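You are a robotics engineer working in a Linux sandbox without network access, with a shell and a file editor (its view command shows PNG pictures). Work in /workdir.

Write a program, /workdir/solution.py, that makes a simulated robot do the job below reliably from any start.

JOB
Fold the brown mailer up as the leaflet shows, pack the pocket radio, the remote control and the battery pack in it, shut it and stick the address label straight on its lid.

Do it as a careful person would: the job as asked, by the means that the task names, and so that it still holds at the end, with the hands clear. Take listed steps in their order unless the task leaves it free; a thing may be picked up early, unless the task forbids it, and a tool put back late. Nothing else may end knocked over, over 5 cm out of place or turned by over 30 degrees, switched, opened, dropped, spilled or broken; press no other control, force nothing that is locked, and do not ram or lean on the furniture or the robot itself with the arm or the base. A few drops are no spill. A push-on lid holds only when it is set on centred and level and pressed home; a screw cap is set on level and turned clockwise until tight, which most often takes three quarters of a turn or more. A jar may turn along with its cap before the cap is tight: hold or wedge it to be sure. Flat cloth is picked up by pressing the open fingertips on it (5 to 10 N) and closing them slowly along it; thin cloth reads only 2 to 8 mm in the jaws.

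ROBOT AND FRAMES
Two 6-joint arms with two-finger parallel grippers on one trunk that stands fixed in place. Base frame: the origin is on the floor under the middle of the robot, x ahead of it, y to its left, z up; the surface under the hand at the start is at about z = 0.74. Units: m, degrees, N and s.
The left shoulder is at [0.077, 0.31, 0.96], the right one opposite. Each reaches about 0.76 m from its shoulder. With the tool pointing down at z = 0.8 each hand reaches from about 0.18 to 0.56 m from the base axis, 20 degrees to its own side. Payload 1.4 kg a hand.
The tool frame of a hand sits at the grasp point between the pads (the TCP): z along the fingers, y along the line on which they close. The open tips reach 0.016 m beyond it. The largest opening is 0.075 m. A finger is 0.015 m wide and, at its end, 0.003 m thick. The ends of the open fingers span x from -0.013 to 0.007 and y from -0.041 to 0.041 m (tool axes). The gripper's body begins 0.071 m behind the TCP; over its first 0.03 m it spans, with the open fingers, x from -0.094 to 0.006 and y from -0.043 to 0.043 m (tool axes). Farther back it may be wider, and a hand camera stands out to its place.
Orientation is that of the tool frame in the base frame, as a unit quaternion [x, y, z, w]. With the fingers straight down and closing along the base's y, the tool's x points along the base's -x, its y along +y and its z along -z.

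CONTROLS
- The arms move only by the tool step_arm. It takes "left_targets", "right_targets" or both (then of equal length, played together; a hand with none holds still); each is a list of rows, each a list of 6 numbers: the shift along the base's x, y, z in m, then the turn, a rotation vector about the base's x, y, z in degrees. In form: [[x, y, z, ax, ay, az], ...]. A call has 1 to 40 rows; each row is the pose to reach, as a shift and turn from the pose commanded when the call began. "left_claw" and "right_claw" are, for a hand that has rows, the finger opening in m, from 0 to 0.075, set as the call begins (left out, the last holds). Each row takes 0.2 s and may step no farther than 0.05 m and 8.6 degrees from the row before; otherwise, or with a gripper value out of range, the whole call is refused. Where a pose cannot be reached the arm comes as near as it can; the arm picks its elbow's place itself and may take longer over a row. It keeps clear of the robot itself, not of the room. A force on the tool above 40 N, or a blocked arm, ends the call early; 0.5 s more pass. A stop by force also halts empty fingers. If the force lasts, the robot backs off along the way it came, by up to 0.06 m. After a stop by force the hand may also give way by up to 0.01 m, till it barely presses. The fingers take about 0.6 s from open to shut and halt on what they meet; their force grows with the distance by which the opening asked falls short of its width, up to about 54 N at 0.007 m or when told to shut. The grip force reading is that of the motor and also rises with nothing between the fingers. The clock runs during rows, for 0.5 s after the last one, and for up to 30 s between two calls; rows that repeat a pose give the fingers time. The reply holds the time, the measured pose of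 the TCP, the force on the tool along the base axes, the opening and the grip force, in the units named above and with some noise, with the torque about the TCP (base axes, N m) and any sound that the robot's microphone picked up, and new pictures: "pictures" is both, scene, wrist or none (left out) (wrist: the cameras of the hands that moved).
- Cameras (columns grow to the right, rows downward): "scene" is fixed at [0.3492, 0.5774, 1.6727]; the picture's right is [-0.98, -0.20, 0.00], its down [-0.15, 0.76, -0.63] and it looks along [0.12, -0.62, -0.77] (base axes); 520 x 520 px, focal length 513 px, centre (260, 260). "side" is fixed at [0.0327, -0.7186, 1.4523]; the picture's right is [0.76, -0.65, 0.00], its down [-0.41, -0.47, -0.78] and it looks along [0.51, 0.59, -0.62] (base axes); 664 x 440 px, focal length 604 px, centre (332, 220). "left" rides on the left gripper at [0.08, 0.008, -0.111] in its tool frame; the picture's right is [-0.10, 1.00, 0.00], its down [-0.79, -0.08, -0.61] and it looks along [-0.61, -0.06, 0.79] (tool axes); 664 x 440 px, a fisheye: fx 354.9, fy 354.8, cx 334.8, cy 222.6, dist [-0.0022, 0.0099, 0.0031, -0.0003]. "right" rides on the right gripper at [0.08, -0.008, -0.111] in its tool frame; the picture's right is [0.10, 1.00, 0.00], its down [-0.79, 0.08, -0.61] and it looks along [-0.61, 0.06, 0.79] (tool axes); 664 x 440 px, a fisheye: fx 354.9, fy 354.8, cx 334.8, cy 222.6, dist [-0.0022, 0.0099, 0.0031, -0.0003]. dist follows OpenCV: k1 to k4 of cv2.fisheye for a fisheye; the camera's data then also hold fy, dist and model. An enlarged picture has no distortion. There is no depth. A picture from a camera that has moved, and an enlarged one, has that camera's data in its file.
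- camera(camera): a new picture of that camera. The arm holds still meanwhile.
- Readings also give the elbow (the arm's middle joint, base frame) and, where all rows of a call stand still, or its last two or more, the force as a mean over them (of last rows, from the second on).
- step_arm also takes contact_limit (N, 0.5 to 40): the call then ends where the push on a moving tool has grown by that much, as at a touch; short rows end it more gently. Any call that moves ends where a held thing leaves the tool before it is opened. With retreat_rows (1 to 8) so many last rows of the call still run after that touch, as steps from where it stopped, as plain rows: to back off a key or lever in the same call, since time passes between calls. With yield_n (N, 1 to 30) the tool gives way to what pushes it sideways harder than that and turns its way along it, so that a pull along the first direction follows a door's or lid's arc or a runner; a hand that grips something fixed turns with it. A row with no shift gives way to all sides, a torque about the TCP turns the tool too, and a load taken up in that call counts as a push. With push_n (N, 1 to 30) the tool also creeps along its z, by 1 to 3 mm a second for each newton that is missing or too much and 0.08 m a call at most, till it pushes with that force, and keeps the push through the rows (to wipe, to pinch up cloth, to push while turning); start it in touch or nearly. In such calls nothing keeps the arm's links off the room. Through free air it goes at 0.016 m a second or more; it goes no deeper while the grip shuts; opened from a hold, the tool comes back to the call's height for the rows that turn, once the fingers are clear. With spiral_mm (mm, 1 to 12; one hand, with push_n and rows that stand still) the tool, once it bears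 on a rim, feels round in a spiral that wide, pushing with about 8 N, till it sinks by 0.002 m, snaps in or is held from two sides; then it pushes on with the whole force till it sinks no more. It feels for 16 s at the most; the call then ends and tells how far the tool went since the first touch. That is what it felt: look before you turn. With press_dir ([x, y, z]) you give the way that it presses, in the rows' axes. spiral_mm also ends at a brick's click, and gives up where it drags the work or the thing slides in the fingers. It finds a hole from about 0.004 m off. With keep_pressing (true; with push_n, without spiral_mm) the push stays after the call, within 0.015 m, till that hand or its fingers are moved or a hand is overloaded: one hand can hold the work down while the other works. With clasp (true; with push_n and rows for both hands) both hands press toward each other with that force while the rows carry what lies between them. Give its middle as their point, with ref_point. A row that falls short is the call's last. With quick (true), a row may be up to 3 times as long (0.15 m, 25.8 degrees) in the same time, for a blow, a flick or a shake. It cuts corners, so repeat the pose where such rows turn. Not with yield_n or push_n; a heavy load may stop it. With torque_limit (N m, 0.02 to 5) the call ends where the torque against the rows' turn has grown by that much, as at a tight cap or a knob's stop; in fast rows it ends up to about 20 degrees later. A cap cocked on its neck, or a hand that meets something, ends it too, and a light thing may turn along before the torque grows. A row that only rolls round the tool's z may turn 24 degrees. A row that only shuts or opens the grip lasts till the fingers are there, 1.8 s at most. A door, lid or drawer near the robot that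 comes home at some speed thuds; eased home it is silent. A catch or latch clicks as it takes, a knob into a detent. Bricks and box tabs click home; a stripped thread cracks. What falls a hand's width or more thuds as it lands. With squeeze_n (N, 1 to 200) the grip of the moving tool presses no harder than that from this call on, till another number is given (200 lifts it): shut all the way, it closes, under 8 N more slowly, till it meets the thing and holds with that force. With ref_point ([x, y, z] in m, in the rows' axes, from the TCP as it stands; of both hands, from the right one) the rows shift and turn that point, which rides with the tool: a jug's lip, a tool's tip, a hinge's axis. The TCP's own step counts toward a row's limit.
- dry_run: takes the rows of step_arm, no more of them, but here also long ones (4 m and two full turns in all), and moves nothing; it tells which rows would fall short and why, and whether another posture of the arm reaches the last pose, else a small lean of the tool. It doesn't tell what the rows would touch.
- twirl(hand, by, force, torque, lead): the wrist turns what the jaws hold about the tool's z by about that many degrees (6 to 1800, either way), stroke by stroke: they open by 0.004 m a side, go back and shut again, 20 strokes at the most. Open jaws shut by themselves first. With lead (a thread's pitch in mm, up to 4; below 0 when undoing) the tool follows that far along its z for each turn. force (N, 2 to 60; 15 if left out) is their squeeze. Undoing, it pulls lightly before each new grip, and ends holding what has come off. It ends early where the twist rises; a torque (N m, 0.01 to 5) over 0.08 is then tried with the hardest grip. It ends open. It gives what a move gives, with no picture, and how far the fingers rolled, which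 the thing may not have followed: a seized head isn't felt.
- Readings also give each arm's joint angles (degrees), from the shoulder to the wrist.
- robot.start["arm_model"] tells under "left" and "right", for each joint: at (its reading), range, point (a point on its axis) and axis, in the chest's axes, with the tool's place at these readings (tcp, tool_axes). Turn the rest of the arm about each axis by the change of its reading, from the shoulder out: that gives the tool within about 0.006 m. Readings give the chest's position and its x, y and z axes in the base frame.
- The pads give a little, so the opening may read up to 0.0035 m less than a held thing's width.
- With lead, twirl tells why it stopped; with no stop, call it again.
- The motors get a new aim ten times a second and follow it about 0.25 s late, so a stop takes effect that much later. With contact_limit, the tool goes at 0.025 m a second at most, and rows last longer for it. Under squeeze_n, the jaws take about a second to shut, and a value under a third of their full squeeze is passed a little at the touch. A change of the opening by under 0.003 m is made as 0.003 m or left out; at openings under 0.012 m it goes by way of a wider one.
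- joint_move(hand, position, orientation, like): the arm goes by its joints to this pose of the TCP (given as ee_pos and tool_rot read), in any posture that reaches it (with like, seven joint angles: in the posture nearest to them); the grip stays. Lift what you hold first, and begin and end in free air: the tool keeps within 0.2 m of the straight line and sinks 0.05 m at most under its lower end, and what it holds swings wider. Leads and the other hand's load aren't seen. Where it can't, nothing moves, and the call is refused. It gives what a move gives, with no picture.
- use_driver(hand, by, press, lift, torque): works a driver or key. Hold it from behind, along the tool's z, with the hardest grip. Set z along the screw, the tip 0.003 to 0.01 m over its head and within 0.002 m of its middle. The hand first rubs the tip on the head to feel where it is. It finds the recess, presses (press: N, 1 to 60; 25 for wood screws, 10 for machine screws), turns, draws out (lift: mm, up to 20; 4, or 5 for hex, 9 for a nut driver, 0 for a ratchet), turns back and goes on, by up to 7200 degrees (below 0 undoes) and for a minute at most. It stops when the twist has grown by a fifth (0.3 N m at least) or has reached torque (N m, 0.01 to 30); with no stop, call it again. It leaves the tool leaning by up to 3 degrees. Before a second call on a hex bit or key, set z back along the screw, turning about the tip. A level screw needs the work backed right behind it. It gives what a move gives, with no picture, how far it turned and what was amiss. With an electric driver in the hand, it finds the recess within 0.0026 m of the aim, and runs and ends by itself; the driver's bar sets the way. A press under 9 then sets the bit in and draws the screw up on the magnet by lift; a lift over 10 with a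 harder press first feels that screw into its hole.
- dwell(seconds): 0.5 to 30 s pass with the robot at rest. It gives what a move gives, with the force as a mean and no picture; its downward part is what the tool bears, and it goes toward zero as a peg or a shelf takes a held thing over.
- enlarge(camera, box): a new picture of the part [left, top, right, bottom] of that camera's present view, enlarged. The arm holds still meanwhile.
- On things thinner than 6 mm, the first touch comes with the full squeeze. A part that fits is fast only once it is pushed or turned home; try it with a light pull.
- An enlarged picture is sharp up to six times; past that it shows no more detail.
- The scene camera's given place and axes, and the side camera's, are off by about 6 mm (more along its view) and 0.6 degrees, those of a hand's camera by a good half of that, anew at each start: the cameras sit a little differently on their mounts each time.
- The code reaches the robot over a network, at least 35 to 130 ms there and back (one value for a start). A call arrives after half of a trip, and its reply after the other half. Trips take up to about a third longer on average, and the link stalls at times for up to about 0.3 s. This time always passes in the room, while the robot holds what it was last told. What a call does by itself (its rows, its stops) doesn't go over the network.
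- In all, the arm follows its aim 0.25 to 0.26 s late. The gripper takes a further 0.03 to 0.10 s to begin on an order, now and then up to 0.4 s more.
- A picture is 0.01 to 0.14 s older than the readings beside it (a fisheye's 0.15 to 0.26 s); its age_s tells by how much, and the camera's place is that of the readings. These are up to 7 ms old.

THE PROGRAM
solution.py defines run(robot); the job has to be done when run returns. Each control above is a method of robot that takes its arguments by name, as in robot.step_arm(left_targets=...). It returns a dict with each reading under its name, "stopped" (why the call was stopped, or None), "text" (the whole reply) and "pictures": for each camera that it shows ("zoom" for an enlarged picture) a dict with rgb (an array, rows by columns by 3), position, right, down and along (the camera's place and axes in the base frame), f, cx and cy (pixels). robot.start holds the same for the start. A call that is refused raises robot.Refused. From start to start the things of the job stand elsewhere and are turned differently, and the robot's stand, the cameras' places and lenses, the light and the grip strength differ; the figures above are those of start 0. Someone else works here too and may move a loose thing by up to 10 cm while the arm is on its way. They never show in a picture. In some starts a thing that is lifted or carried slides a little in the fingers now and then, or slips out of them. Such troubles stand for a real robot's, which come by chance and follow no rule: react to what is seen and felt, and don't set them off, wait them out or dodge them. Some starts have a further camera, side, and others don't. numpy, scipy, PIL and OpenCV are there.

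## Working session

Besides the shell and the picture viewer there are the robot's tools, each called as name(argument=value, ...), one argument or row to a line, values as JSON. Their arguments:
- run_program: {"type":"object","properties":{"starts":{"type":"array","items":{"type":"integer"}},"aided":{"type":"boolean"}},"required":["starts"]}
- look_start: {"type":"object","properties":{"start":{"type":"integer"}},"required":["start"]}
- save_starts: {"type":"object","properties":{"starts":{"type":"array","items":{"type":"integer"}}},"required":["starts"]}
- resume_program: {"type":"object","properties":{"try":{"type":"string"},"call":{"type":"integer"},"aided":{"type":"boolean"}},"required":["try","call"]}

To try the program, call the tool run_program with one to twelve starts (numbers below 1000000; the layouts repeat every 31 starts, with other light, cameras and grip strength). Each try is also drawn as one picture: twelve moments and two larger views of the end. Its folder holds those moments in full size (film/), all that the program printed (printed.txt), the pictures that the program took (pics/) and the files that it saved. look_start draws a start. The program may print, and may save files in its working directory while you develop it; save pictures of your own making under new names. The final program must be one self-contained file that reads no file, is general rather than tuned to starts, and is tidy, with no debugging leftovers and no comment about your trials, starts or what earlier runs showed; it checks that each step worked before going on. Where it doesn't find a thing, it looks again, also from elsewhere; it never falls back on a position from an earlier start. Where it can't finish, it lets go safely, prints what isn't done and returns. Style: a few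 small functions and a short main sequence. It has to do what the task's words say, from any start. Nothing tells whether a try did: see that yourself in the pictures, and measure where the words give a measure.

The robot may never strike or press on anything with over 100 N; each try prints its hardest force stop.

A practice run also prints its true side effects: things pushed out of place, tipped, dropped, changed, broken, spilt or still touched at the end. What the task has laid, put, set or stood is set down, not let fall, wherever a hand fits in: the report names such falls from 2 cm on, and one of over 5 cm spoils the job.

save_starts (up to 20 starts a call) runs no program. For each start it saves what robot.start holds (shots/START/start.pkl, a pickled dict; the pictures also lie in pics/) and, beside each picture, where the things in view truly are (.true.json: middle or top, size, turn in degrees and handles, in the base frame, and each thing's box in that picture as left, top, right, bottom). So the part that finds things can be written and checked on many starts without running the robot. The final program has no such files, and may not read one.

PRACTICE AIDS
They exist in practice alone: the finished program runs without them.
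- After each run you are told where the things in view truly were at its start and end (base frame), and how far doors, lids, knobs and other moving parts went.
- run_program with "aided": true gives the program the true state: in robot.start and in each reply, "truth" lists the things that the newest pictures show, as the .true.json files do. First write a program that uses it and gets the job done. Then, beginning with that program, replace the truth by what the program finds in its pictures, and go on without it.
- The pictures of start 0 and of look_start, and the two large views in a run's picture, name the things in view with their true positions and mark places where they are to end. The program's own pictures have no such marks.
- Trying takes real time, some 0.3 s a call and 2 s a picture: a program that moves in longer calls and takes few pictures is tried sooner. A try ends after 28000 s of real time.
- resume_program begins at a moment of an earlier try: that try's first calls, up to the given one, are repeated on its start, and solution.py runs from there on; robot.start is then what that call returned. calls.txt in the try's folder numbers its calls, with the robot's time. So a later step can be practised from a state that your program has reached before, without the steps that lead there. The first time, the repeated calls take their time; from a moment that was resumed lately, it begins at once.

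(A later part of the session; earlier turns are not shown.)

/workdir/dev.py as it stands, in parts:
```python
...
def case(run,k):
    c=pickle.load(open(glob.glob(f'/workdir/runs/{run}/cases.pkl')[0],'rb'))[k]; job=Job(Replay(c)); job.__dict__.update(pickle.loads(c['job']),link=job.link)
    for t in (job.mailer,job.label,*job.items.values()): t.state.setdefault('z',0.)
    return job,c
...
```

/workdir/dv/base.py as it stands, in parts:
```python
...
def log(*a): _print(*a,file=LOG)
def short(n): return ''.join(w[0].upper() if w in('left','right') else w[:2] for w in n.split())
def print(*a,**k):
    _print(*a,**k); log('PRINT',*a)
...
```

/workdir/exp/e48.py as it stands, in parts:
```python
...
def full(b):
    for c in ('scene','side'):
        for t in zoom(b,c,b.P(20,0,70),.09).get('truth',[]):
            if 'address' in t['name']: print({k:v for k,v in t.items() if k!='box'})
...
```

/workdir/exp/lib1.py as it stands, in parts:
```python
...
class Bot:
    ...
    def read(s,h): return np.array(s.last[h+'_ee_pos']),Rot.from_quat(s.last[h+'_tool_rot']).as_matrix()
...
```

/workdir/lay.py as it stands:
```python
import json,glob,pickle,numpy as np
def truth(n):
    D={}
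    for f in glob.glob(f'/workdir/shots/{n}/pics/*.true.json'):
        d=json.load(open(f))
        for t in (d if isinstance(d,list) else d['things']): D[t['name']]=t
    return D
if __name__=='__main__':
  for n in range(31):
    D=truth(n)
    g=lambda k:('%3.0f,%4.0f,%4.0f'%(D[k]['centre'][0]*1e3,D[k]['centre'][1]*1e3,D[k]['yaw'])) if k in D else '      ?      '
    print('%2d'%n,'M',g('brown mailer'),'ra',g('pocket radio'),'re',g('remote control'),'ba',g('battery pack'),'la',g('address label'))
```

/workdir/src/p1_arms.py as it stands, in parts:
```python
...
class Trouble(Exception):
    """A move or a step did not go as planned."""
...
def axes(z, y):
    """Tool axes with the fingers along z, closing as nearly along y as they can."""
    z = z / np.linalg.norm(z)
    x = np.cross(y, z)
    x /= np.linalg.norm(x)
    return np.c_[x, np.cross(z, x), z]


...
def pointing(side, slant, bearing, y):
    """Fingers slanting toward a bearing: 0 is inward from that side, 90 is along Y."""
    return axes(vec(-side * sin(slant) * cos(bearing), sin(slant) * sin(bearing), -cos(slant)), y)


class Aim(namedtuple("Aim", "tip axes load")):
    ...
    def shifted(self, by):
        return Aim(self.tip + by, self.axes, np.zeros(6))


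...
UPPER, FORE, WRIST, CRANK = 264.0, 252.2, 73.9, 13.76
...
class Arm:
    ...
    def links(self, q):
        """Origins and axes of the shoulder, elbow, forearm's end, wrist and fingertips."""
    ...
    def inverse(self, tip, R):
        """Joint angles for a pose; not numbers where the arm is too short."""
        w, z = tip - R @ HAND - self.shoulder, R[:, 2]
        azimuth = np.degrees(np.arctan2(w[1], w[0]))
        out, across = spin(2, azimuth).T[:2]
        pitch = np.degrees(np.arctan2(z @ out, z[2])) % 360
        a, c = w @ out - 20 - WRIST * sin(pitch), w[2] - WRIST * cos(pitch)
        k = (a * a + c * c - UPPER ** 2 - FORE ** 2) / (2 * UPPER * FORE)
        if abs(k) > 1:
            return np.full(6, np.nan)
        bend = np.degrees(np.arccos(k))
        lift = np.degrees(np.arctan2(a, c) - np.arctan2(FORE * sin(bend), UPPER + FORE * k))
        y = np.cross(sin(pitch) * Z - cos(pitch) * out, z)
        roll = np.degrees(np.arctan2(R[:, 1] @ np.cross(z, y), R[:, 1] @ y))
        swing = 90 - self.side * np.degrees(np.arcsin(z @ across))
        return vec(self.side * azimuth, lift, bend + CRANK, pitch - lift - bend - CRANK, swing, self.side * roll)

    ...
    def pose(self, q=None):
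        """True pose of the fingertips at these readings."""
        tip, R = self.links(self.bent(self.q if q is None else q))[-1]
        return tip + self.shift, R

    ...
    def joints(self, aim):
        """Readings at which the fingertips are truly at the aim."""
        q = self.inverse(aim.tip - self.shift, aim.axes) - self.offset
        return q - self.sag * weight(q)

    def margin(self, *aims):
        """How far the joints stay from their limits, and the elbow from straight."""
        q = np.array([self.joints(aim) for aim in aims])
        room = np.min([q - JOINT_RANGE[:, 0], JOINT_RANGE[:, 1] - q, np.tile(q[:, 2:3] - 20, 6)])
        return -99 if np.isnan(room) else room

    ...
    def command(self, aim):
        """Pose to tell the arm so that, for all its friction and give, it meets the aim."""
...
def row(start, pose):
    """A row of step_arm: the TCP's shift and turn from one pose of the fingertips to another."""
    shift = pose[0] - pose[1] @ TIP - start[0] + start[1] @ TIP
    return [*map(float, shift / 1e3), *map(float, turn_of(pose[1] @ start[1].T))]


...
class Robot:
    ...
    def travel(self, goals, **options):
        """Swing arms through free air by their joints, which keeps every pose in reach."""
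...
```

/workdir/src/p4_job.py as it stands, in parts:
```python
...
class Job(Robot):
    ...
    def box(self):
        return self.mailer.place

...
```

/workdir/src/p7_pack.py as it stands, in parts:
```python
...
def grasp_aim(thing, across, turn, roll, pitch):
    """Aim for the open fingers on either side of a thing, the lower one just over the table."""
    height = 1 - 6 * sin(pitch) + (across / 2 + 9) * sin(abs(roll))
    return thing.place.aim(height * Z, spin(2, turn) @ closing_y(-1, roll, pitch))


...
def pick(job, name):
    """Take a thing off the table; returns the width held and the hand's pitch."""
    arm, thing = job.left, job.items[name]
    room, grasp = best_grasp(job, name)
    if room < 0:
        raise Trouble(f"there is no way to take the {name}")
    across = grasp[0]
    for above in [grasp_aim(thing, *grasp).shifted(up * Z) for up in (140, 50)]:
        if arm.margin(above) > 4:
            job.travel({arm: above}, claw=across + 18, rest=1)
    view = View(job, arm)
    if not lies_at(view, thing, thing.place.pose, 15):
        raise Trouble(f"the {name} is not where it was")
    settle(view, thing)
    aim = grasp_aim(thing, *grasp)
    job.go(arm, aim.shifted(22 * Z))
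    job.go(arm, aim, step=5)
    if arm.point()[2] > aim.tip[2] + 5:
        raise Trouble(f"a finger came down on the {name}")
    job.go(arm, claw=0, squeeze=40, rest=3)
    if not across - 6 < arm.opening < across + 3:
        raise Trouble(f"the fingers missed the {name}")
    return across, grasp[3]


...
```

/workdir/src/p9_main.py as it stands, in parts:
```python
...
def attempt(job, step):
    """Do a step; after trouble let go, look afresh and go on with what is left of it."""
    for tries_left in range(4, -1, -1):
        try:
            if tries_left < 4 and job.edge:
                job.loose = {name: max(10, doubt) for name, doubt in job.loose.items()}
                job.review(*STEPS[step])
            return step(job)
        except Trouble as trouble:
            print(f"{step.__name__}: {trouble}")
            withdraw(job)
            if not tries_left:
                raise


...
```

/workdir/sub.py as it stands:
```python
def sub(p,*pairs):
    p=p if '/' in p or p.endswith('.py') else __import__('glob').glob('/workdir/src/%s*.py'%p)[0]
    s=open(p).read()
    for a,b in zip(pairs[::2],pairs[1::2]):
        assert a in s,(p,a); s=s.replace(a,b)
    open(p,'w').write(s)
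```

resume_program(
  try="141_start99",
  call=163,
  aided=true,
)

```text
start 99: the program ran to its end; ended at 416 s after 79 calls; force stops 0; side effects: none; picture: runs/147_start99/film.png
truly, at the start (base frame, m): brown mailer middle [0.429, -0.142, 0.741], turned -69.0 degrees; pocket radio middle [0.387, 0.153, 0.748], turned -112.0 degrees; brown mailer inside top [0.432, -0.141, 0.743], turned -69.0 degrees; remote control middle [0.477, 0.2, 0.748], turned -95.0 degrees; battery pack middle [0.549, 0.162, 0.748], turned -62.0 degrees; address label middle [0.479, -0.516, 0.815], turned -94.0 degrees; brown mailer front wall middle [0.347, -0.174, 0.741], turned to 0.0 degrees (shut 90.0, open 0.0); brown mailer right front ear middle [0.391, -0.284, 0.741], turned to -0.0 degrees (shut 90.0, open 0.0); brown mailer right outer wall middle [0.476, -0.266, 0.741], turned to -0.0 degrees (shut 90.0, open 0.0); brown mailer left front ear middle [0.305, -0.062, 0.741], turned to -0.0 degrees (shut 90.0, open 0.0); brown mailer back wall middle [0.511, -0.11, 0.741], turned to -0.0 degrees (shut 90.0, open 0.0); brown mailer left outer wall middle [0.381, -0.018, 0.741], turned to -0.0 degrees (shut 90.0, open 0.0); brown mailer right wall top middle [0.49, -0.301, 0.741], turned to 0.0 degrees (shut 90.0, open 0.0); brown mailer right back ear middle [0.552, -0.222, 0.741], turned to 0.0 degrees (shut 90.0, open 0.0); brown mailer left wall top middle [0.368, 0.016, 0.741], turned to 0.0 degrees (shut 90.0, open 0.0); brown mailer right inner wall middle [0.503, -0.335, 0.741], turned to 0.0 degrees (shut 90.0, open 0.0)
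truly, at the end (base frame, m): brown mailer middle [0.394, -0.018, 0.741], turned -91.0 degrees; pocket radio middle [0.387, 0.157, 0.748], turned -111.0 degrees; brown mailer inside top [0.398, -0.018, 0.743], turned -91.0 degrees; remote control middle [0.477, 0.2, 0.748], turned -95.0 degrees; battery pack middle [0.549, 0.162, 0.748], turned -62.0 degrees; address label middle [0.479, -0.516, 0.815], turned -94.0 degrees; brown mailer right inner wall middle [0.391, -0.194, 0.816], turned to 1.3 degrees (shut 90.0, open 0.0); brown mailer left inner wall middle [0.396, 0.161, 0.814], turned to 1.1 degrees (shut 90.0, open 0.0); brown mailer right wall top middle [0.392, -0.169, 0.79], turned to 2.0 degrees (shut 90.0, open 0.0); brown mailer left wall top middle [0.396, 0.134, 0.789], turned to 1.1 degrees (shut 90.0, open 0.0); brown mailer right outer wall middle [0.392, -0.141, 0.765], turned to 42.7 degrees (shut 90.0, open 0.0); brown mailer left outer wall middle [0.395, 0.106, 0.764], turned to 41.4 degrees (shut 90.0, open 0.0); brown mailer left front ear middle [0.363, 0.078, 0.775], turned to 87.7 degrees (shut 90.0, open 0.0); brown mailer right front ear middle [0.36, -0.114, 0.775], turned to 87.5 degrees (shut 90.0, open 0.0); brown mailer left back ear middle [0.454, 0.081, 0.781], turned to 78.5 degrees (shut 90.0, open 0.0); brown mailer right back ear middle [0.451, -0.117, 0.782], turned to 82.3 degrees (shut 90.0, open 0.0)
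truly, parts that move: brown mailer front wall turns from 90 (shut) to 0 (open) degrees: 0 at the start, 0 to 95.8 on the way, 86.9 at the end; brown mailer right front ear turns from 90 (shut) to 0 (open) degrees: -0 at the start, -42 to 164.6 on the way, 87.5 at the end; brown mailer right outer wall turns from 90 (shut) to 0 (open) degrees: -0 at the start, -0 to 86.2 on the way, 42.7 at the end; brown mailer left front ear turns from 90 (shut) to 0 (open) degrees: -0 at the start, -44.5 to 165.7 on the way, 87.7 at the end; brown mailer back wall turns from 90 (shut) to 0 (open) degrees: -0 at the start, -0 to 49.9 on the way, 47.1 at the end; brown mailer left outer wall turns from 90 (shut) to 0 (open) degrees: -0 at the start, -0 to 83.3 on the way, 41.4 at the end; brown mailer right wall top turns from 90 (shut) to 0 (open) degrees: 0 at the start, -0.1 to 12.7 on the way, 2 at the end; brown mailer right back ear turns from 90 (shut) to 0 (open) degrees: 0 at the start, 0 to 149.5 on the way, 82.3 at the end
all done 239 calls
```

```bash
cd /workdir && for r in runs/14[67]_*; do echo $r; grep -A1 'fold_back_ear:12[3-4]' $r/log.txt | grep -v '^--' | sed 's/<[a-z_]*:[0-9]*//g; s/  */ /g' | awk 'NR%5==3||NR%5==0' | cut -c1-150; grep '^EAR\|^PRINT' $r/log.txt; done; ./lg 141_start99 425 472
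```

```text
runs/146_start95
 #152 t261 fold_back_ear:1238 L[-66 55 39]>[-64 58 42] o0.0 f[ 2 2 -2] s5 other s12
 W Lbaea@[-100.1 60.3 41. ] fr=83 Lbaea=78 [-4. -6. -1.]
 #190 t333 fold_back_ear:1238 R[66 56 39]>[66 59 41] o0.0 f[-3 3 -3] s5 other s8
 W Rbaea@[99.1 61.3 41. ] fr=82 Rbaea=79 Lou=41 [-3. -6. -0.]
EAR left front ear 96 88.2
EAR left back ear 81 None
EAR right front ear 93 86.6
EAR right back ear 81 None
PRINT all done 211 calls
runs/147_start99
 #180 t311 fold_back_ear:1238 L[-66 54 39]>[-67 59 40] o0.0 f[ 2 3 -1] s4 other s12
 W Lbaea@[-99. 62. 41.] fr=82 Lbaea=79 [ 7. 3. -0.]
 #218 t383 fold_back_ear:1238 R[66 56 39]>[64 60 42] o0.0 f[-3 2 -3] s3 other s8
 W Rbaea@[98. 60.7 41. ] fr=83 Rbaea=82 Lou=41 [6. 1. 1.]
EAR left front ear 93 87.6
EAR left back ear 81 None
EAR right front ear 90 87.5
EAR right back ear 84 None
PRINT all done 239 calls
 #425 t726 carry:1525 L[-290 130 36]>[-290 128 37] o53.4 f[4 3 -7] s3 
 #426 t727 carry:1525 L[-260 40 40]>[-262 40 42] o53.4 f[6 3 -11] s5 
 #427 t728 carry:1525 L[-232 -3 45]>[-235 -3 46] o53.4 f[5 2 -7] s3 
LOOK 38 #428 stow:1538 m0.99 0.2s [410.4 -74.1 -63.] > [410.1 -73.6 -63.1] err [6.1 3.4 -0.1] fr=90>90(?)~1 ba=90>90(?)~0 li=5>5(?)~0 Lfrea=90>90(90)~1 Rfrea=90>90(90)~1 
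 #429 t730 carry:1525 L[-185 -5 100]>[-187 -6 102] o53.4 f[4 2 -6] s4 
 #430 t731 carry:1525 L[-100 -5 100]>[-101 -5 100] o53.4 f[4 2 -4] s6 
 #431 t732 carry:1525 L[-15 -5 100]>[-16 -3 103] o53.4 f[5 2 -5] s8 
 #432 t733 carry:1525 L[0 3 80]>[-1 3 79] o53.4 f[4 2 -4] s6 
 #433 t734 stow:1541 L[0 6 33]>[-1 5 33] o53.4 f[5 2 -6] s3 
 #434 t735 stow:1542 L[0 6 18]>[-2 5 18] o53.4 f[5 2 -5] s1 
 #435 t737 stow:1547 L[0 6 18]>[-2 6 18] o60.5 f[5 2 -5] s1 
 #436 t739 stow:1548 L[-10 -10 115]>[-12 -9 113] o60.5 f[4 2 -3] s2 
 #437 t740 lies_inside:1556 L[-10 -10 115]>[-8 -8 121] o65.4 f[4 2 -5] s1 
 #439 t742 lies_inside:1558 L[-170 -35 135]>[-167 -35 140] o65.4 f[3 2 -7] s5 
NEAR 39 lies_inside:1559 True [7.9 4.5] -64 m0.73
 #440 t745 pack:1574 L[-189 38 150]>[-186 39 152] o75.0 f[2 1 -3] s1 R[163 -103 150]>[164 -102 150] o75.0 f[0 -1 2] s2 
LOOK 40 #442 pack:1574 m0.92 0.3s [410.1 -73.6 -63.1] > [412.9 -71.6 -64.3] err [5.9 2.4 0.7] fr=90>90(?)~1 ba=90>90(?)~0 li=5>3(?)~0 Lfrea=90>90(90)~1 Rfrea=90>90(90)~1 
 #443 t748 find:862 L[-252 126 170]>[-251 127 171] o75.0 f[1 2 -3] s4 
NEAR 40 spot_in:847 True [-0.2 -1.3] -95 m0.92
FIND 41 1 remote control [481.9 201.9 -95.3] [4.9 1.9 -0.3]
 #445 t752 pick:1499 L[-217 181 143]>[-215 182 145] o56.0 f[2 1 -4] s6 
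 #446 t753 pick:1499 L[-217 181 53]>[-216 184 53] o56.0 f[2 1 -4] s1 
 #448 t754 pick:1505 L[-217 182 25]>[-217 184 24] o56.0 f[2 1 -3] s2 
 #449 t756 pick:1506 L[-217 182 3]>[-217 184 5] o56.0 f[2 1 -4] s1 
 #450 t758 pick:1509 L[-217 182 3]>[-216 183 5] o37.1 f[2 1 -4] s2 
 #451 t759 carry:1525 L[-217 182 28]>[-220 180 25] o37.1 f[2 1 -1] s3 
 #452 t760 carry:1525 L[-290 180 36]>[-290 180 36] o37.1 f[1 2 -4] s3 
 #453 t761 carry:1525 L[-290 130 36]>[-289 129 34] o37.1 f[2 2 -3] s5 
 #454 t762 carry:1525 L[-260 40 40]>[-259 43 39] o37.1 f[2 2 -4] s4 
 #455 t763 carry:1525 L[-232 -3 45]>[-231 -1 48] o37.1 f[3 3 -8] s3 
LOOK 42 #456 stow:1538 m0.97 0.1s [412.9 -71.6 -64.3] > [413.1 -71.8 -64.6] err [6.1 2.2 0.4] fr=90>90(?)~1 ba=90>90(?)~0 li=3>3(?)~0 Lfrea=90>90(90)~1 Rfrea=90>90(90)~1 
 #457 t765 carry:1525 L[-185 -5 100]>[-183 -5 99] o37.1 f[2 2 -4] s3 
 #458 t766 carry:1525 L[-100 -5 100]>[-99 -3 99] o37.1 f[2 1 -3] s5 
 #459 t767 carry:1525 L[-15 -5 100]>[-13 -7 102] o37.1 f[3 2 -4] s6 
 #460 t768 carry:1525 L[0 3 80]>[2 -1 81] o37.1 f[4 2 -5] s10 
 #461 t769 stow:1541 L[0 6 41]>[-1 5 44] o37.1 f[4 2 -5] s3 
 #462 t771 stow:1542 L[0 6 26]>[0 7 28] o37.1 f[3 2 -5] s2 
 #463 t772 stow:1547 L[0 6 26]>[0 8 28] o44.2 f[3 2 -5] s2 
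 #464 t774 stow:1548 L[-10 -10 115]>[-13 -9 109] o44.2 f[2 1 -1] s3 
 #465 t776 lies_inside:1556 L[-10 -10 115]>[-14 -8 109] o65.3 f[2 1 -1] s1 
 #467 t777 lies_inside:1558 L[-170 -35 135]>[-169 -34 135] o65.3 f[2 1 -3] s5 
NEAR 43 lies_inside:1559 True [7.6 2.2] -65 m0.83
 #468 t781 pack:1574 L[-190 33 150]>[-190 35 149] o75.0 f[2 1 -2] s2 R[166 -99 150]>[166 -97 150] o75.0 f[0 -2 2] s3 
LOOK 44 #470 pack:1574 m0.93 0.3s [413.1 -71.8 -64.6] > [413. -71.8 -64.4] err [6. 2.2 0.6] fr=90>90(?)~1 ba=90>90(?)~0 li=3>3(?)~0 Lfrea=90>90(90)~1 Rfrea=90>90(90)~1 Lb
 #471 t784 find:862 L[-188 180 162]>[-186 182 163] o75.0 f[1 2 -4] s1 
NEAR 44 spot_in:847 True [-2.2 0.3] -61 m0.45
FIND 45 1 battery pack [556.4 167.1 -61.3] [7.4 5.1 0.7]
Traceback (most recent call last):
 File "solution.py", line 2000, in drive
 log('STEP',k,step.__name__); attempt(job,step)
 ~~~~~~~^^^^^^^^^^
 File "solution.py", line 1868, in attempt
 return step(job)
 File "solution.py", line 1569, in pack
 grip, job.last_taken = pick(job, name), name
 ~~~~^^^^^^^^^^^
 File "solution.py", line 1499, in pick
 job.travel({arm: above}, claw=across + 18, rest=1)
 ~~~~~~~~~~^^^^^^^^^^^^^^^^^^^^^^^^^^^^^^^^^^^^^^^^
 File "solution.py", line 329, in travel
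 self.move({arm: arm.swing(goal, count) for arm, goal in goals.items()}, **{"step": 40, "turn": 7.5, **options})
 ~~~~~~~~~^^^^^^^^^^^^^^^^^^^^^^^^^^^^^^^^^^^^^^^^^^^^^^^^^^^^^^^^^^^^^^^^^^^^^^^^^^^^^^^^^^^^^^^^^^^^^^^^^^^^^^
 File "solution.py", line 290, in move
 self.play({arm: path[first:first + 40] for arm, path in rows.items()}, options)
 ~~~~~~~~~^^^^^^^^^^^^^^^^^^^^^^^^^^^^^^^^^^^^^^^^^^^^^^^^^^^^^^^^^^^^^^^^^^^^^^
 File "solution.py", line 1977, in dplay
 log(' #%d t%.0f'%(job.link.n,job.link.last['time_s']),where(),*['%s%s>%s o%.1f f%s s%.0f'%(a.name[0].upper(),job.box.local(rows[a][-1].tip).round().astype(int),job.tip(a
 ~~~~~~~^^
 File "solution.py", line 227, in force
 return np.linalg.lstsq(self.jacobian(self.q)[:3].T * scale[:, None], STIFFNESS * give * scale, rcond=None)[0]
 ~~~~~~~~~~~~~~~^^^^^^^^^^^^^^^^^^^^^^^^^^^^^^^^^^^^^^^^^^^^^^^^^^^^^^^^^^^^^^^^^^^^^^^^^^^^^^^^^^^^
numpy.linalg.LinAlgError: SVD did not converge in Linear Least Squares

END [407. -74. -65.] Rto=85 Rfrea=90 Rwi=0 Rou=90 Rin=94 Lwi=0 Rbaea=90 fr=89 fl=0 li=4 Lbaea=90 adla[431. -122. 75.]-29 pora[-3. 6. 11.]+1 reco[0. 8. 27.]+0 bapa[-154. 2
```

```bash
cd /workdir && cat > e.py <<'E'
from sub import sub
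sub('p1','''"""Joint angles for a pose; not numbers where the arm is too short."""''','''"""Joint angles for a pose; where the arm is too short, its elbow is straight."""''',
'''        k = (a * a + c * c - UPPER ** 2 - FORE ** 2) / (2 * UPPER * FORE)
        if abs(k) > 1:
            return np.full(6, np.nan)
''','''        k = np.clip((a * a + c * c - UPPER ** 2 - FORE ** 2) / (2 * UPPER * FORE), -1, 1)
''','''        return -99 if np.isnan(room) else room''','''        return room if room > -2 else -99''')
sub('p7','''    for above in [grasp_aim(thing, *grasp).shifted(up * Z) for up in (140, 50)]:
        if arm.margin(above) > 4:
            job.travel({arm: above}, claw=across + 18, rest=1)
''','''    above = [grasp_aim(thing, *grasp).shifted(up * Z) for up in (140, 110, 80, 50)]
    for aim in max(above, key=lambda aim: min(8, arm.margin(aim))), above[-1]:
        job.travel({arm: aim}, claw=across + 18, rest=1)
''')
sub('p9','''        except Trouble as trouble:''','''        except (Trouble, ValueError) as trouble:''','''            if not tries_left:
                raise
''','''    raise Trouble(f"{step.__name__} failed")
''')
E
python3 e.py; grep -n "isnan\|nan" src/*.py; sed -n '/^def attempt/,/^def states/p' src/p9_main.py; cat src/p5_walls.py | sed -n '/^def hold_down/,$p'; ./lg 141_start99 114 163 | cut -c1-200
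```

```text
def attempt(job, step):
    """Do a step; after trouble let go, look afresh and go on with what is left of it."""
    for tries_left in range(4, -1, -1):
        try:
            if tries_left < 4 and job.edge:
                job.loose = {name: max(10, doubt) for name, doubt in job.loose.items()}
                job.review(*STEPS[step])
            return step(job)
        except (Trouble, ValueError) as trouble:
            print(f"{step.__name__}: {trouble}")
            withdraw(job)
    raise Trouble(f"{step.__name__} failed")


def states(names, *angles):
def hold_down(job, point, force):
    """Pin a flat panel to the table with the left hand, which leans out of the right one's way."""
    aim = job.box.aim((*point, 3), pointing(-1, 42, 5, Y))
    job.travel({job.left: aim.shifted(job.box.axes @ (-40, 0, 125))}, claw=0)
    job.go(job.left, aim.shifted(90 * Z))
    job.press({job.left: aim}, force)


def work_place(job):
    """A pose of the mailer with raised walls that both hands reach well."""
    x = max(385, job.edge + 75)
    return x, roomy_y(job, x, -92, -75), -92


def raise_back(job):
    """Crease the back wall: pin the lid, and carry the base up and over by the front wall."""
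    arm, pinch = job.right, Pinch(job, job.right, -30)
    x = max(375, job.edge + 20) - 54
    pinch.slide(x, roomy_y(job, x, -95, -75), -95, 80, 50)
    hold_down(job, (-50, 155), 18)
    box, pinned, hinge, extra = job.box, job.tip(job.left)[1], BACK + pinch.along * X, 0

    def aim(lift, effort=1):
        wall = np.interp(lift, (0, 10, 50, 90, 145), (82, 86, 102, 106, 114))
        force = effort * ((np.interp(lift, (0, 50, 90, 145), (1, 3, 5.5, 6.5)) + extra) * ray(lift + 90)
                          - np.interp(lift, (5, 20, 50), (0, 6, 9)) * ray(lift))
        lever = pinch.radius * ray(wall)
        return box.aim(hinge + 106 * ray(lift) + lever, closing_y(1, 90 - wall, -30), force, np.cross(force, lever) / 1e3)

    job.go(arm, aim(0, 0), aim(6, 0))
    for low, high in zip((6, 20, 35, 50, 65, 80, 95, 105), (20, 35, 50, 65, 80, 95, 105, 112)):
        job.go(arm, *map(aim, np.linspace(low, high, 4)[1:]))
        hinge[1] = BACK[1] + job.tip(job.left)[1] - pinned
        _, y, z = box.axes.T @ arm.pose()[1][:, 2]
        _, y, z = job.tip(arm) - pinch.radius * ray(np.degrees(np.arctan2(-z, y))) - hinge
        extra = np.clip(extra + .4 * (high - np.degrees(np.arctan2(z, -y))), -4, 8)
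        if arm.opening < 1:
            raise Trouble("the front wall slipped from the fingers")
    job.go(arm, aim(112), rest=15)
    extra = 0
    job.go(arm, *[aim(lift, max(0, lift - 50) / 70) for lift in range(105, 44, -5)])
    job.go(job.left, job.left.aim.slack(), job.left.aim.shifted(50 * Z), job.left.aim.shifted(box.axes @ (-100, -15, 107)),
           job.left.aim.shifted(box.axes @ (-170, -115, 130)))
    goal = work_place(job)
    box = Place(*(box.pose + goal) / 2)
    job.go(arm, *[aim(lift, 0) for lift in range(40, -1, -5)])
    job.mailer.put(*box.pose)
    job.expect("back", 49, 10)
    job.step_back(job.left)
    pinch.slide(*goal, 80, 55)
    if job.fold["back"] < 38:
        raise Trouble("the back wall did not take its crease")


def overbend_front(job):
    """Press the front wall nearly flat on the base, so that it springs back to upright."""
    arm, along, outer = job.right, job.tip(job.right)[0], vec(0, 17, 0)
    hold_down(job, (-34, 28), 24)
    pin = job.left.aim

    def push(angle, effort=1):
        """The pad's friction turns the push toward the pin and the table, so that the mailer doesn't slew."""
        slant = np.interp(angle, (125, 160), (.3, 0)) * (X + ray(angle))
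        return effort * .41 * np.radians(.42 * angle + 9.3) / .052 * (ray(angle + 90) - slant)

    def aim(angle, effort=1, more=0):
        point = FRONT + along * X + 52 * ray(angle) + (1.3 + max(0, 15.5 * cos(angle))) * ray(angle - 90)
        return job.box.aim(point, closing_y(1, 0, -42), push(angle, effort) - more * Z, at=outer)

    def sweep(angles, efforts, **options):
        job.move({arm: list(map(aim, angles, efforts)),
                  job.left: [pin._replace(load=pin.load - np.r_[job.box.axes @ (push(*a) * (.6, .6, 0)), 0, 0, 0])
                             for a in zip(angles, efforts)]}, **options)

    sweep([80], [1], claw={arm: 34}, rest=1)
    sweep(np.linspace(85, 170, 15), np.ones(15), rest=1)
    for more in (5, 10, 14, 18, 22):
        if arm.strain < 29:
            job.go(arm, aim(170, 1, more), rest=3)
    job.go(arm, rest=12)
    angles = np.linspace(165, 76, 16)
    sweep(angles, np.clip((angles - 88) / 77, 0, 1))
    job.move({arm: [arm.aim.shifted(60 * Z)], job.left: [pin.slack(), pin.shifted(90 * Z), pin.shifted(job.box.axes @ (-130, -20, 130))]})
    job.expect("front", 87, 8)
    ears = "left front ear", "right front ear"
    for name in ears:
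        job.expect(name, -45, 0)
    job.review({"front": 75} | dict.fromkeys(ears, 0))
    if not 80 < job.fold["front"] < 108:
        raise Trouble("the front wall does not stay up")


def raise_walls(job):
    if job.fold["front"] < 11:
        lay_out(job)
    raise_front(job)
    if job.fold["back"] < 38:
        raise_back(job)
    else:
        Pinch(job, job.right, -30).slide(*work_place(job), 80, 55)
    overbend_front(job)
 #114 t192 steady:1062 R[61 -57 20]>[64 -59 17] o2.4 f[0 -1 -8] s11 
LOOK 8 #115 steady:1063 m0.99 0.1s [385. -161.6 -92.] > [386.3 -164.1 -92.4] err [7.3 2.9 0.6] fr=80>75(80)~0 ba=49>50(47)~0
 #116 t196 hold_down:1077 L[-74 28 128]>[-73 30 129] o0.0 f[1 1 -1] s8 other s8
 #117 t197 hold_down:1078 L[-34 28 93]>[-37 30 94] o0.0 f[1 0 -1] s6 other s9
 #118 t198 press:806 L[-34 28 18]>[-34 31 18] o0.0 f[2 1 -2] s3 other s9
 #119 t199 press:807 L[-34 28 1]>[-33 30 6] o0.0 f[3 1 -3] s4 other s9
 #120 t201 press:808 L[-34 28 6]>[-37 29 1] o0.0 f[-3 -2 -17] s18 other s7
 #121 t203 sweep:1144 R[62 -50 52]>[68 -42 51] o34.6 f[0 0 1] s1 L[-34 28 6]>[-27 40 11] o0.0 f[0 0 0] s1 !! stopped in row 4 (left hand): the arm was blocked (hand on so
PRINT raise_walls: stopped in row 4 (left hand): the arm was blocked (hand on something outside); the commanded pose is now the measured one
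 #122 t204 withdraw:1857 L[-27 40 11]>[-27 40 12] o19.8 f[1 0 0] s2 
 #123 t205 withdraw:1857 L[-44 37 39]>[-54 24 24] o20.0 f[2 1 2] s2 
 #124 t206 withdraw:1857 L[-58 35 53]>[-68 23 37] o20.0 f[2 1 3] s4 
 #125 t208 withdraw:1857 L[-58 35 98]>[-67 25 86] o20.0 f[3 2 2] s2 
 #126 t209 withdraw:1857 L[-58 35 143]>[-66 26 131] o20.0 f[3 2 2] s2 
 #127 t210 withdraw:1857 L[-58 35 188]>[-67 28 175] o20.0 f[3 2 2] s2 
 #128 t211 withdraw:1857 R[68 -42 51]>[68 -37 51] o54.4 f[1 -1 1] s2 
 #129 t213 withdraw:1857 R[84 -42 80]>[85 -35 83] o54.4 f[0 -1 -1] s2 
 #130 t214 withdraw:1857 R[97 -43 95]>[97 -35 98] o54.4 f[0 -1 0] s2 
 #131 t215 withdraw:1857 R[97 -43 140]>[97 -34 141] o54.4 f[1 -2 0] s1 
 #132 t217 withdraw:1857 R[97 -43 185]>[98 -35 186] o54.4 f[1 -2 0] s1 
 #133 t220 L[-254 -38 150]>[-263 -51 138] o74.9 f[1 3 -2] s4 R[126 -38 150]>[123 -30 151] o75.0 f[1 -1 2] s2 
LOOK 9 #135 m0.96 1.3s [386.3 -164.1 -92.4] > [402.5 -153.5 -74.9] err [3.5 0.5 0.1] fr=75>42(42)~0 ba=50>50(?)~1
 #136 t226 pinch_front:1006 R[60 -94 100]>[61 -94 100] o46.1 f[1 -2 1] s2 
 #137 t227 pinch_front:1007 R[60 -84 27]>[60 -86 26] o46.1 f[1 -2 1] s2 
 #138 t229 pinch_front:1008 R[60 -80 13]>[60 -81 12] o46.1 f[1 -2 -1] s1 
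 #139 t232 pinch_front:1009 R[60 -80 13]>[61 -62 19] o2.6 f[2 -6 1] s2 
 #140 t233 pinch_front:1011 R[60 -79 16]>[61 -67 19] o2.6 f[2 -5 -1] s2 
 #141 t235 pinch_front:1012 R[60 -60 29]>[60 -63 27] o2.6 f[1 -2 -1] s3 
 #142 t236 slide:1054 R[60 -59 28]>[61 -57 29] o2.6 f[1 -3 -1] s2 
 #143 t238 slide:1056 R[60 -59 28]>[60 -53 31] o2.6 f[3 -5 4] s3 
 #144 t239 steady:1062 R[60 -59 28]>[64 -69 22] o2.6 f[3 -4 -1] s3 
LOOK 10 #145 steady:1063 m0.96 0.1s [385. -163.5 -92.] > [380. -165.4 -92.8] err [10. 2.6 0.2] fr=80>72(78)~0 ba=50>52(50)~0
 #146 t242 hold_down:1077 L[-74 28 128]>[-75 30 132] o0.0 f[5 3 -4] s1 other s3
 #147 t244 hold_down:1078 L[-34 28 93]>[-34 27 95] o0.0 f[4 2 -3] s8 other s2
 #148 t245 press:806 L[-34 28 18]>[-36 27 18] o0.0 f[5 2 -3] s2 other s3
 #149 t246 press:807 L[-34 28 1]>[-34 28 7] o0.0 f[7 3 -5] s4 other s2
 #150 t248 press:808 L[-34 28 7]>[-37 27 2] o0.0 f[2 1 -20] s19 other s1
 #151 t249 sweep:1144 R[63 -50 52]>[66 -38 53] o33.8 f[-1 2 3] s5 L[-34 28 7]>[-36 28 2] o0.0 f[2 -3 -19] s18 
 #152 t253 sweep:1144 R[63 14 12]>[65 6 29] o33.9 f[-7 8 -27] s24 L[-34 28 7]>[-35 30 1] o0.0 f[1 -1 -18] s20 
 #153 t254 overbend_front:1152 R[63 14 12]>[65 10 21] o33.8 f[-4 6 -26] s20 other s19
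 #154 t256 overbend_front:1152 R[63 14 12]>[65 10 20] o33.8 f[-4 6 -31] s26 other s18
 #155 t257 overbend_front:1152 R[63 14 12]>[65 10 20] o33.8 f[-4 6 -34] s29 other s18
 #156 t259 overbend_front:1152 R[63 14 12]>[65 8 17] o33.8 f[-4 6 -38] s32 other s18
 #157 t262 overbend_front:1153 R[63 14 12]>[65 8 17] o33.8 f[-3 6 -38] s32 other s18
 #158 t266 sweep:1144 R[63 -54 51]>[62 -53 52] o33.4 f[2 -2 1] s4 L[-34 28 7]>[-36 31 1] o0.0 f[1 0 -19] s19 
 #159 t269 overbend_front:1156 R[63 -54 111]>[63 -53 113] o33.4 f[1 -1 0] s2 L[-164 8 137]>[-164 11 135] o0.0 f[3 1 -1] s5 
 #160 t273 overbend_front:1161 L[-256 -33 150]>[-255 -33 148] o74.9 f[0 1 -1] s3 R[124 -33 150]>[126 -32 150] o74.7 f[0 -1 2] s2 
LOOK 11 #162 overbend_front:1161 m0.96 0.6s [380. -165.4 -92.8] > [382.6 -171.6 -89.] err [6.6 1.4 -0.] fr=87>97(96)~1 ba=52>53(?)~0 Lfrea=-45>-45(-44)~1 Rfrea=-45>-45(-4
MARK 2 call 163 t 274.5 real 209 pics 38
STEP 2 fold_left
```

```bash
cd /workdir && cat runs/140_*/printed.txt | cut -c1-220; grep -l "blocked" runs/1[2-4]*/log.txt | head -20; grep -h "blocked" runs/1[2-4]*/log.txt | grep '^  #' | sed 's/<[a-z_]*:[0-9]*//g; s/  */ /g' | cut -c1-190
```

```text
415 -135 row 6 (left hand): the arm was blocked (hand on s | last ok: f21.5 s23 err[0.2 7.4 4.2 9. 3.8 0.2] off0.136 dz-0.095 ang21.0 q[ 45. 55. 83. 6. 65. -36.]
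415 -40 row 3 (left hand): the arm was blocked (hand on s | last ok: f33.5 s30 err[-0.4 9.6 6.7 9.1 6.5 -0.3] off0.165 dz-0.097 ang26.1 q[ 36. 45. 103. 3. 62. -44.]
380 30 never f35.0 s33 err[-0.7  8.3  5.9  9.6  7.4 -1.2] off0.143 dz-0.074 ang24.4 q[ 31.  36. 122.  -4.  60. -49.]
480 -120 row 6 (left hand): the arm was blocked (hand on s | last ok: f18.5 s18 err[-0.4 6.1 6. 4.5 3.2 -0.5] off0.123 dz-0.092 ang16.7 q[ 40. 65. 62. 21. 63. -40.]
420 0 never f35.0 s30 err[ 0.5  8.9  7.5 -5.2  5.4 -0.1] off0.113 dz-0.093 ang12.5 q[36. 68. 52. 62. 89. 37.]
400 -60 row 4 (left hand): the arm was blocked (hand on s | last ok: f32.0 s29 err[-0.3 9.1 6.8 3.4 1. -0.3] off0.135 dz-0.088 ang19.2 q[ 44. 53. 81. 30. 75. -44.]
runs/120_start14/log.txt
runs/132_start4/log.txt
runs/132_start6/log.txt
runs/136_start18/log.txt
runs/139_start99/log.txt
runs/140_start99/log.txt
runs/141_start99/log.txt
 #447 t626 fold_wings:1535 L[-83 3 135]>[-91 6 137] o2.0 f[0 0 0] s2 R[ 83 3 135]>[ 89 5 134] o2.0 f[0 0 0] s2 !! stopped in row 18 (left hand): the arm was blocked (arm near the other arm);
 #138 t232 sweep:1124 R[ 66 -50 52]>[ 72 -46 51] o34.0 f[0 0 0] s2 L[-50 28 8]>[-44 32 10] o0.0 f[0 0 0] s2 !! stopped in row 4 (left hand): the arm was blocked (hand on something outside); 
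 #163 t275 press:800 L[-50 28 9]>[-46 27 9] o0.0 f[0 0 0] s2 !! stopped in row 5 (left hand): the arm was blocked; the commanded pose is now the measured one stopped in row 5 (left hand): th
 #189 t320 sweep:1124 R[ 59 -50 52]>[ 62 -49 53] o34.4 f[0 0 0] s1 L[-50 28 9]>[-42 32 10] o0.0 f[0 0 0] s2 !! stopped in row 4 (left hand): the arm was blocked (hand on something outside); 
 #154 t241 sweep:1124 R[ 65 -50 52]>[ 72 -44 55] o34.0 f[0 0 0] s1 L[-50 28 6]>[-44 32 8] o0.0 f[0 0 0] s3 !! stopped in row 4 (left hand): the arm was blocked (hand on something outside); t
 #178 t280 press:800 L[-50 28 7]>[-47 31 7] o0.0 f[0 0 0] s1 !! stopped in row 5 (left hand): the arm was blocked; the commanded pose is now the measured one stopped in row 5 (left hand): th
 #203 t321 sweep:1124 R[ 59 -50 52]>[ 62 -49 55] o34.0 f[0 0 0] s2 L[-50 28 7]>[-44 32 8] o0.0 f[0 0 0] s2 !! stopped in row 4 (left hand): the arm was blocked (hand on something outside); t
 #186 t330 sweep:1135 R[ 61 -50 52]>[ 64 -31 60] o34.0 f[0 0 0] s1 L[-50 28 7]>[-46 31 8] o0.0 f[0 0 0] s3 !! stopped in row 4 (left hand): the arm was blocked (hand on something outside); t
 #250 t451 sweep:1135 R[ 60 -50 52]>[ 62 -46 58] o34.0 f[0 0 0] s1 L[-50 28 8]>[-42 35 10] o0.0 f[0 0 0] s2 !! stopped in row 4 (left hand): the arm was blocked (hand on something outside); 
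 #121 t204 sweep:1145 R[ 62 -50 52]>[ 64 -42 53] o34.1 f[0 0 1] s1 L[-34 28 7]>[-26 39 12] o0.0 f[0 0 0] s1 !! stopped in row 4 (left hand): the arm was blocked (hand on something outside); 
 #12 t24 L[35 15 6]>[39 17 7] o0.0 f[0 0 0] s0 !! stopped in row 6 (left hand): the arm was blocked (hand on something outside); the commanded pose is now the measured one stopped in row 6 (
 #32 t56 L[-60 15 6]>[-60 16 6] o0.0 f[0 0 0] s3 !! stopped in row 3 (left hand): the arm was blocked (hand on something outside); the commanded pose is now the measured one stopped in row 3
 #62 t106 L[20 80 6]>[25 81 7] o0.0 f[0 0 0] s0 !! stopped in row 6 (left hand): the arm was blocked (hand on something outside); the commanded pose is now the measured one stopped in row 6 
 #101 t174 L[-40 0 4]>[-41 2 3] o0.0 f[0 0 0] s3 !! stopped in row 4 (left hand): the arm was blocked (hand on something outside); the commanded pose is now the measured one stopped in row 4
 #121 t203 sweep:1144 R[ 62 -50 52]>[ 68 -42 51] o34.6 f[0 0 1] s1 L[-34 28 6]>[-27 40 11] o0.0 f[0 0 0] s1 !! stopped in row 4 (left hand): the arm was blocked (hand on something outside); 
```

```bash
cd /workdir && cat > t3.py <<'E'
from dev import *
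import re
for run,k in (('141_start99',8),('141_start97',None),('141_start95',None),('141_start93',None),('139_start99',None)):
    L=open(f'runs/{run}/log.txt').read().split('\n')
    if k is None:
        i=next(i for i,l in enumerate(L) if 'sweep' in l and 'overbend' in l) ; k=int([l for l in L[:i] if l.startswith('LOOK')][-1].split()[1])
    job,c=case(run,k); job.fold.update(c['after']); arm=job.left
    aim = job.box.aim((-34,28, 6), pointing(-1, 42, 5, Y),(0,0,-24))
    for extra in (0,0,0),(-2.6,-5.3,0):
        a=aim._replace(load=aim.load+np.r_[job.box.axes@extra,0,0,0]); arm.aim=a; arm.lead=np.zeros(6)
        p=arm.command(a); q=arm.joints(a)
        print(run,job.box.pose.round(),q.round(),(arm.inverse(*p)-q).round(1),(np.array(row(arm.links(q)[-1],p))*[1e3,1e3,1e3,1,1,1]).round())
E
python3 t3.py
```

```text
141_start99 [ 386. -164.  -92.] [ 44.  55.  82.  11.  61. -37.] [0.  7.1 4.2 5.5 4.8 0. ] [-47.  65. -90.  15.   9.   2.]
141_start99 [ 386. -164.  -92.] [ 44.  55.  82.  11.  61. -37.] [0.6 7.2 5.  7.8 2.9 1. ] [-67.  69. -93.  16.  13.   1.]
141_start97 [ 383. -147.  -92.] [ 43.  52.  87.   6.  60. -41.] [0.  7.  4.2 6.  4.8 0.3] [-49.  64. -90.  15.  10.   2.]
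141_start97 [ 383. -147.  -92.] [ 43.  52.  87.   6.  60. -41.] [0.6 7.1 5.  8.2 2.8 1.2] [-69.  68. -93.  16.  14.   2.]
141_start95 [ 385. -133.  -93.] [ 41.  52.  88.  10.  62. -40.] [0.  7.5 4.4 5.7 5.1 0.1] [-55.  66. -88.  15.  10.   2.]
141_start95 [ 385. -133.  -93.] [ 41.  52.  88.  10.  62. -40.] [0.6 7.6 5.3 8.3 3.2 1.1] [-76.  72. -91.  16.  15.   1.]
141_start93 [ 383. -112.  -93.] [ 39.  50.  91.  11.  62. -42.] [0.  7.8 4.6 5.6 5.6 0.1] [-59.  68. -87.  15.  11.   2.]
141_start93 [ 383. -112.  -93.] [ 39.  50.  91.  11.  62. -42.] [0.5 8.  5.6 8.5 3.7 1.1] [-82.  74. -90.  17.  15.   2.]
139_start99 [ 384. -171.  -92.] [ 45.  56.  80.  11.  61. -37.] [-0.   7.   4.2  5.5  4.7  0. ] [-46.  64. -90.  15.   9.   2.]
139_start99 [ 384. -171.  -92.] [ 45.  56.  80.  11.  61. -37.] [0.7 7.2 4.9 7.7 2.7 1. ] [-66.  68. -93.  16.  13.   1.]
```

```bash
cd /workdir && grep -n "40 N" -B3 -A1 runs/141_start93/log.txt runs/137_start18/printed.txt | sed 's/<[a-z_]*:[0-9]*//g; s/  */ /g' | cut -c1-250; for f in runs/13[5-9]_start*/log.txt runs/141_start*/log.txt; do grep 'sweep.*overbend' $f | awk 'NR==2' | sed 's/<[a-z_]*:[0-9]*//g; s/  */ /g' | cut -c1-75 | tr '\n' ' '; grep '^  #.* overbend_front:[0-9]*' $f | grep ' R\[' | grep -v ' L\[' | tail -1 | sed 's/<[a-z_]*:[0-9]*//g; s/  */ /g; s/.*\]>/ -> /' | cut -c1-50; done | cut -d' ' -f5-
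```

```text
runs/141_start93/log.txt-35- #43 t60 pry_front:980 R[ 60 -87 1]>[ 62 -86 4] o75.0 f[-3 2 -7] s9 
runs/141_start93/log.txt-36- #44 t62 pry_front:982 R[ 60 -87 4]>[ 64 -89 2] o74.9 f[ 0 0 -18] s17 
runs/141_start93/log.txt-37- #45 t64 pry_front:983 R[ 60 -85 4]>[ 63 -90 1] o72.6 f[ 0 0 -18] s20 
runs/141_start93/log.txt:38: #46 t67 pry_front:986 R[ 63 -82 25]>[ 60 -88 19] o63.4 f[0 0 0] s3 !! stopped in row 17 (right hand): the force on the tool passed its limit at 40 N (the readings are from after the stop); the commanded pose is now the me
runs/141_start93/log.txt:39:PRINT raise_walls: stopped in row 17 (right hand): the force on the tool passed its limit at 40 N (the readings are from after the stop); the commanded pose is now the measured one
runs/141_start93/log.txt-40- #47 t68 withdraw:1857 R[ 60 -88 19]>[ 61 -90 22] o74.8 f[-1 0 -2] s4 
--
runs/137_start18/printed.txt:1:raise_walls: stopped in row 3 (right hand): the force on the tool passed its limit at 40 N (the readings are from after the stop); the commanded pose is now the measured one
runs/137_start18/printed.txt-2-the mailer is folded, packed, shut and labelled
R[67 14 12]>[69 15 27] o34.2 f[ -8 9 -26] s23 L[-50 2  -> [71 14 10] o34.2 f[ -2 6 -37] s30 other s21
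R[63 14 12]>[67 16 29] o34.4 f[ -9 9 -28] s22 L[-50 2  -> [70 14 13] o34.4 f[ -4 7 -41] s37 other s22
R[64 14 12]>[66 16 30] o34.2 f[ -5 7 -26] s23 L[-50 2  -> [67 15 15] o34.2 f[ -2 6 -40] s33 other s18
R[63 14 12]>[65 16 28] o34.4 f[ -7 9 -26] s22 L[-50 2  -> [67 15 11] o34.0 f[ -2 6 -37] s34 other s19
R[64 14 12]>[66 16 29] o34.4 f[ -6 8 -27] s22 L[-50 2  -> [67 17 15] o34.4 f[ -3 6 -36] s29 other s19
R[63 14 12]>[63 21 31] o34.3 f[ -5 7 -25] s22 L[-50 2  -> [63 20 15] o34.0 f[ -2 5 -38] s34 other s20
R[64 14 12]>[66 17 29] o34.3 f[ -6 7 -26] s23 L[-50 2  -> [67 16 15] o34.3 f[ -3 6 -36] s33 other s20
R[64 14 12]>[66 14 29] o34.3 f[ -7 8 -25] s23 L[-50 2  -> [68 13 12] o34.3 f[ -3 6 -34] s33 other s19
R[66 14 12]>[69 -7 16] o34.6 f[ -4 8 -22] s18 L[-50 2  -> [ 63 -22 4] o33.5 f[ -1 7 -30] s26 other s21
R[65 14 12]>[69 9 28] o34.4 f[ -9 9 -26] s24 L[-50 28  -> [71 8 11] o34.4 f[ -4 6 -34] s33 other s23
R[62 14 12]>[64 18 30] o34.2 f[ -7 8 -24] s23 L[-50 2  -> [66 18 12] o34.2 f[ -2 5 -35] s31 other s22
R[63 14 12]>[65 16 29] o34.5 f[ -7 7 -27] s23 L[-50 2  -> [66 16 15] o34.5 f[ -3 6 -36] s33 other s21
R[64 14 12]>[68 13 29] o34.8 f[ -9 8 -27] s23 L[-50 2  -> [71 13 12] o34.8 f[ -3 6 -36] s33 other s22
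R[65 14 12]>[68 17 29] o34.2 f[ -6 8 -25] s22 L[-50 2  -> [70 16 13] o34.0 f[ -3 6 -39] s32 other s18
R[63 14 12]>[67 13 27] o34.3 f[ -8 9 -27] s25 L[-50 2  -> [68 11 12] o34.3 f[ -4 6 -36] s34 other s22
R[64 14 12]>[67 6 27] o34.6 f[-11 10 -27] s24 L[-34 2  -> [69 4 11] o34.4 f[ -5 7 -41] s35 other s19
R[65 14 12]>[66 5 26] o34.6 f[-10 10 -26] s23 L[-34 2  -> [68 3 10] o34.3 f[ -5 7 -39] s30 other s19
R[64 14 12]>[64 9 27] o34.4 f[ -8 9 -26] s23 L[-34 28  -> [66 8 11] o34.2 f[ -3 7 -39] s31 other s19
R[63 14 12]>[68 2 25] o34.4 f[-12 11 -28] s24 L[-34 2  -> [70 0 10] o34.4 f[ -7 8 -39] s33 other s23
R[68 14 12]>[69 9 28] o34.6 f[ -9 9 -26] s24 L[-34 28  -> [71 9 13] o34.4 f[ -5 7 -40] s34 other s18
R[67 14 12]>[68 4 25] o34.5 f[-10 10 -26] s23 L[-34 2  -> [71 3 9] o34.3 f[ -5 7 -40] s34 other s20
R[63 14 12]>[65 2 27] o34.4 f[-10 11 -29] s24 L[-34 2  -> [66 5 17] o34.4 f[ -7 9 -37] s31 other s18
R[64 14 12]>[66 2 23] o34.4 f[ -9 10 -25] s23 L[-34 2  -> [66 0 9] o34.4 f[ -4 7 -35] s30 other s19
R[65 14 12]>[69 4 26] o33.9 f[-12 10 -26] s25 L[-34 2  -> [70 5 14] o33.9 f[ -7 8 -35] s31 other s24
R[62 14 12]>[67 2 25] o34.3 f[-12 9 -25] s26 L[-34 28  -> [68 3 11] o34.3 f[ -7 7 -34] s31 other s23
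R[64 14 12]>[66 7 27] o34.4 f[-10 9 -27] s24 L[-34 28  -> [67 10 17] o34.4 f[ -6 8 -35] s29 other s20
R[64 14 12]>[64 10 28] o34.7 f[ -6 8 -26] s22 L[-34 2  -> [65 10 16] o34.3 f[ -4 7 -37] s31 other s16
R[64 14 12]>[65 6 26] o34.5 f[-10 10 -27] s23 L[-34 2  -> [65 8 15] o34.5 f[ -5 7 -34] s30 other s21
R[ 64 -50 52]>[ 65 -35 55] o34.2 f[0 2 3] s5 L[-34 28  -> [64 14 18] o34.2 f[ -3 6 -36] s32 other s17
R[62 14 12]>[65 4 27] o34.7 f[-10 10 -28] s25 L[-34 2  -> [66 7 17] o34.5 f[ -6 8 -36] s30 other s21
R[65 14 12]>[68 0 24] o34.4 f[-10 11 -26] s21 L[-34 2  -> [68 -1 10] o34.1 f[ -5 8 -36] s29 other s22
R[65 14 12]>[67 3 25] o34.5 f[-10 11 -26] s26 L[-34 2  -> [68 5 14] o34.3 f[ -6 8 -33] s29 other s22
R[66 14 12]>[71 6 27] o34.4 f[-12 10 -29] s24 L[-34 2  -> [72 8 16] o34.4 f[ -7 7 -36] s29 other s22
R[63 14 12]>[64 6 27] o34.7 f[ -9 10 -26] s23 L[-34 2  -> [65 8 15] o34.3 f[ -5 8 -37] s30 other s21
R[64 14 12]>[65 6 28] o34.5 f[ -7 9 -28] s22 L[-34 28  -> [66 8 17] o34.3 f[ -4 7 -38] s30 other s18
R[63 14 12]>[66 2 26] o34.6 f[-10 10 -27] s24 L[-34 2  -> [66 5 16] o34.4 f[ -7 8 -36] s30 other s22
R[ 63 -50 52]>[ 66 -38 53] o33.8 f[-1 2 3] s5 L[-34 2  -> [65 8 17] o33.8 f[ -3 6 -38] s32 other s18
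```

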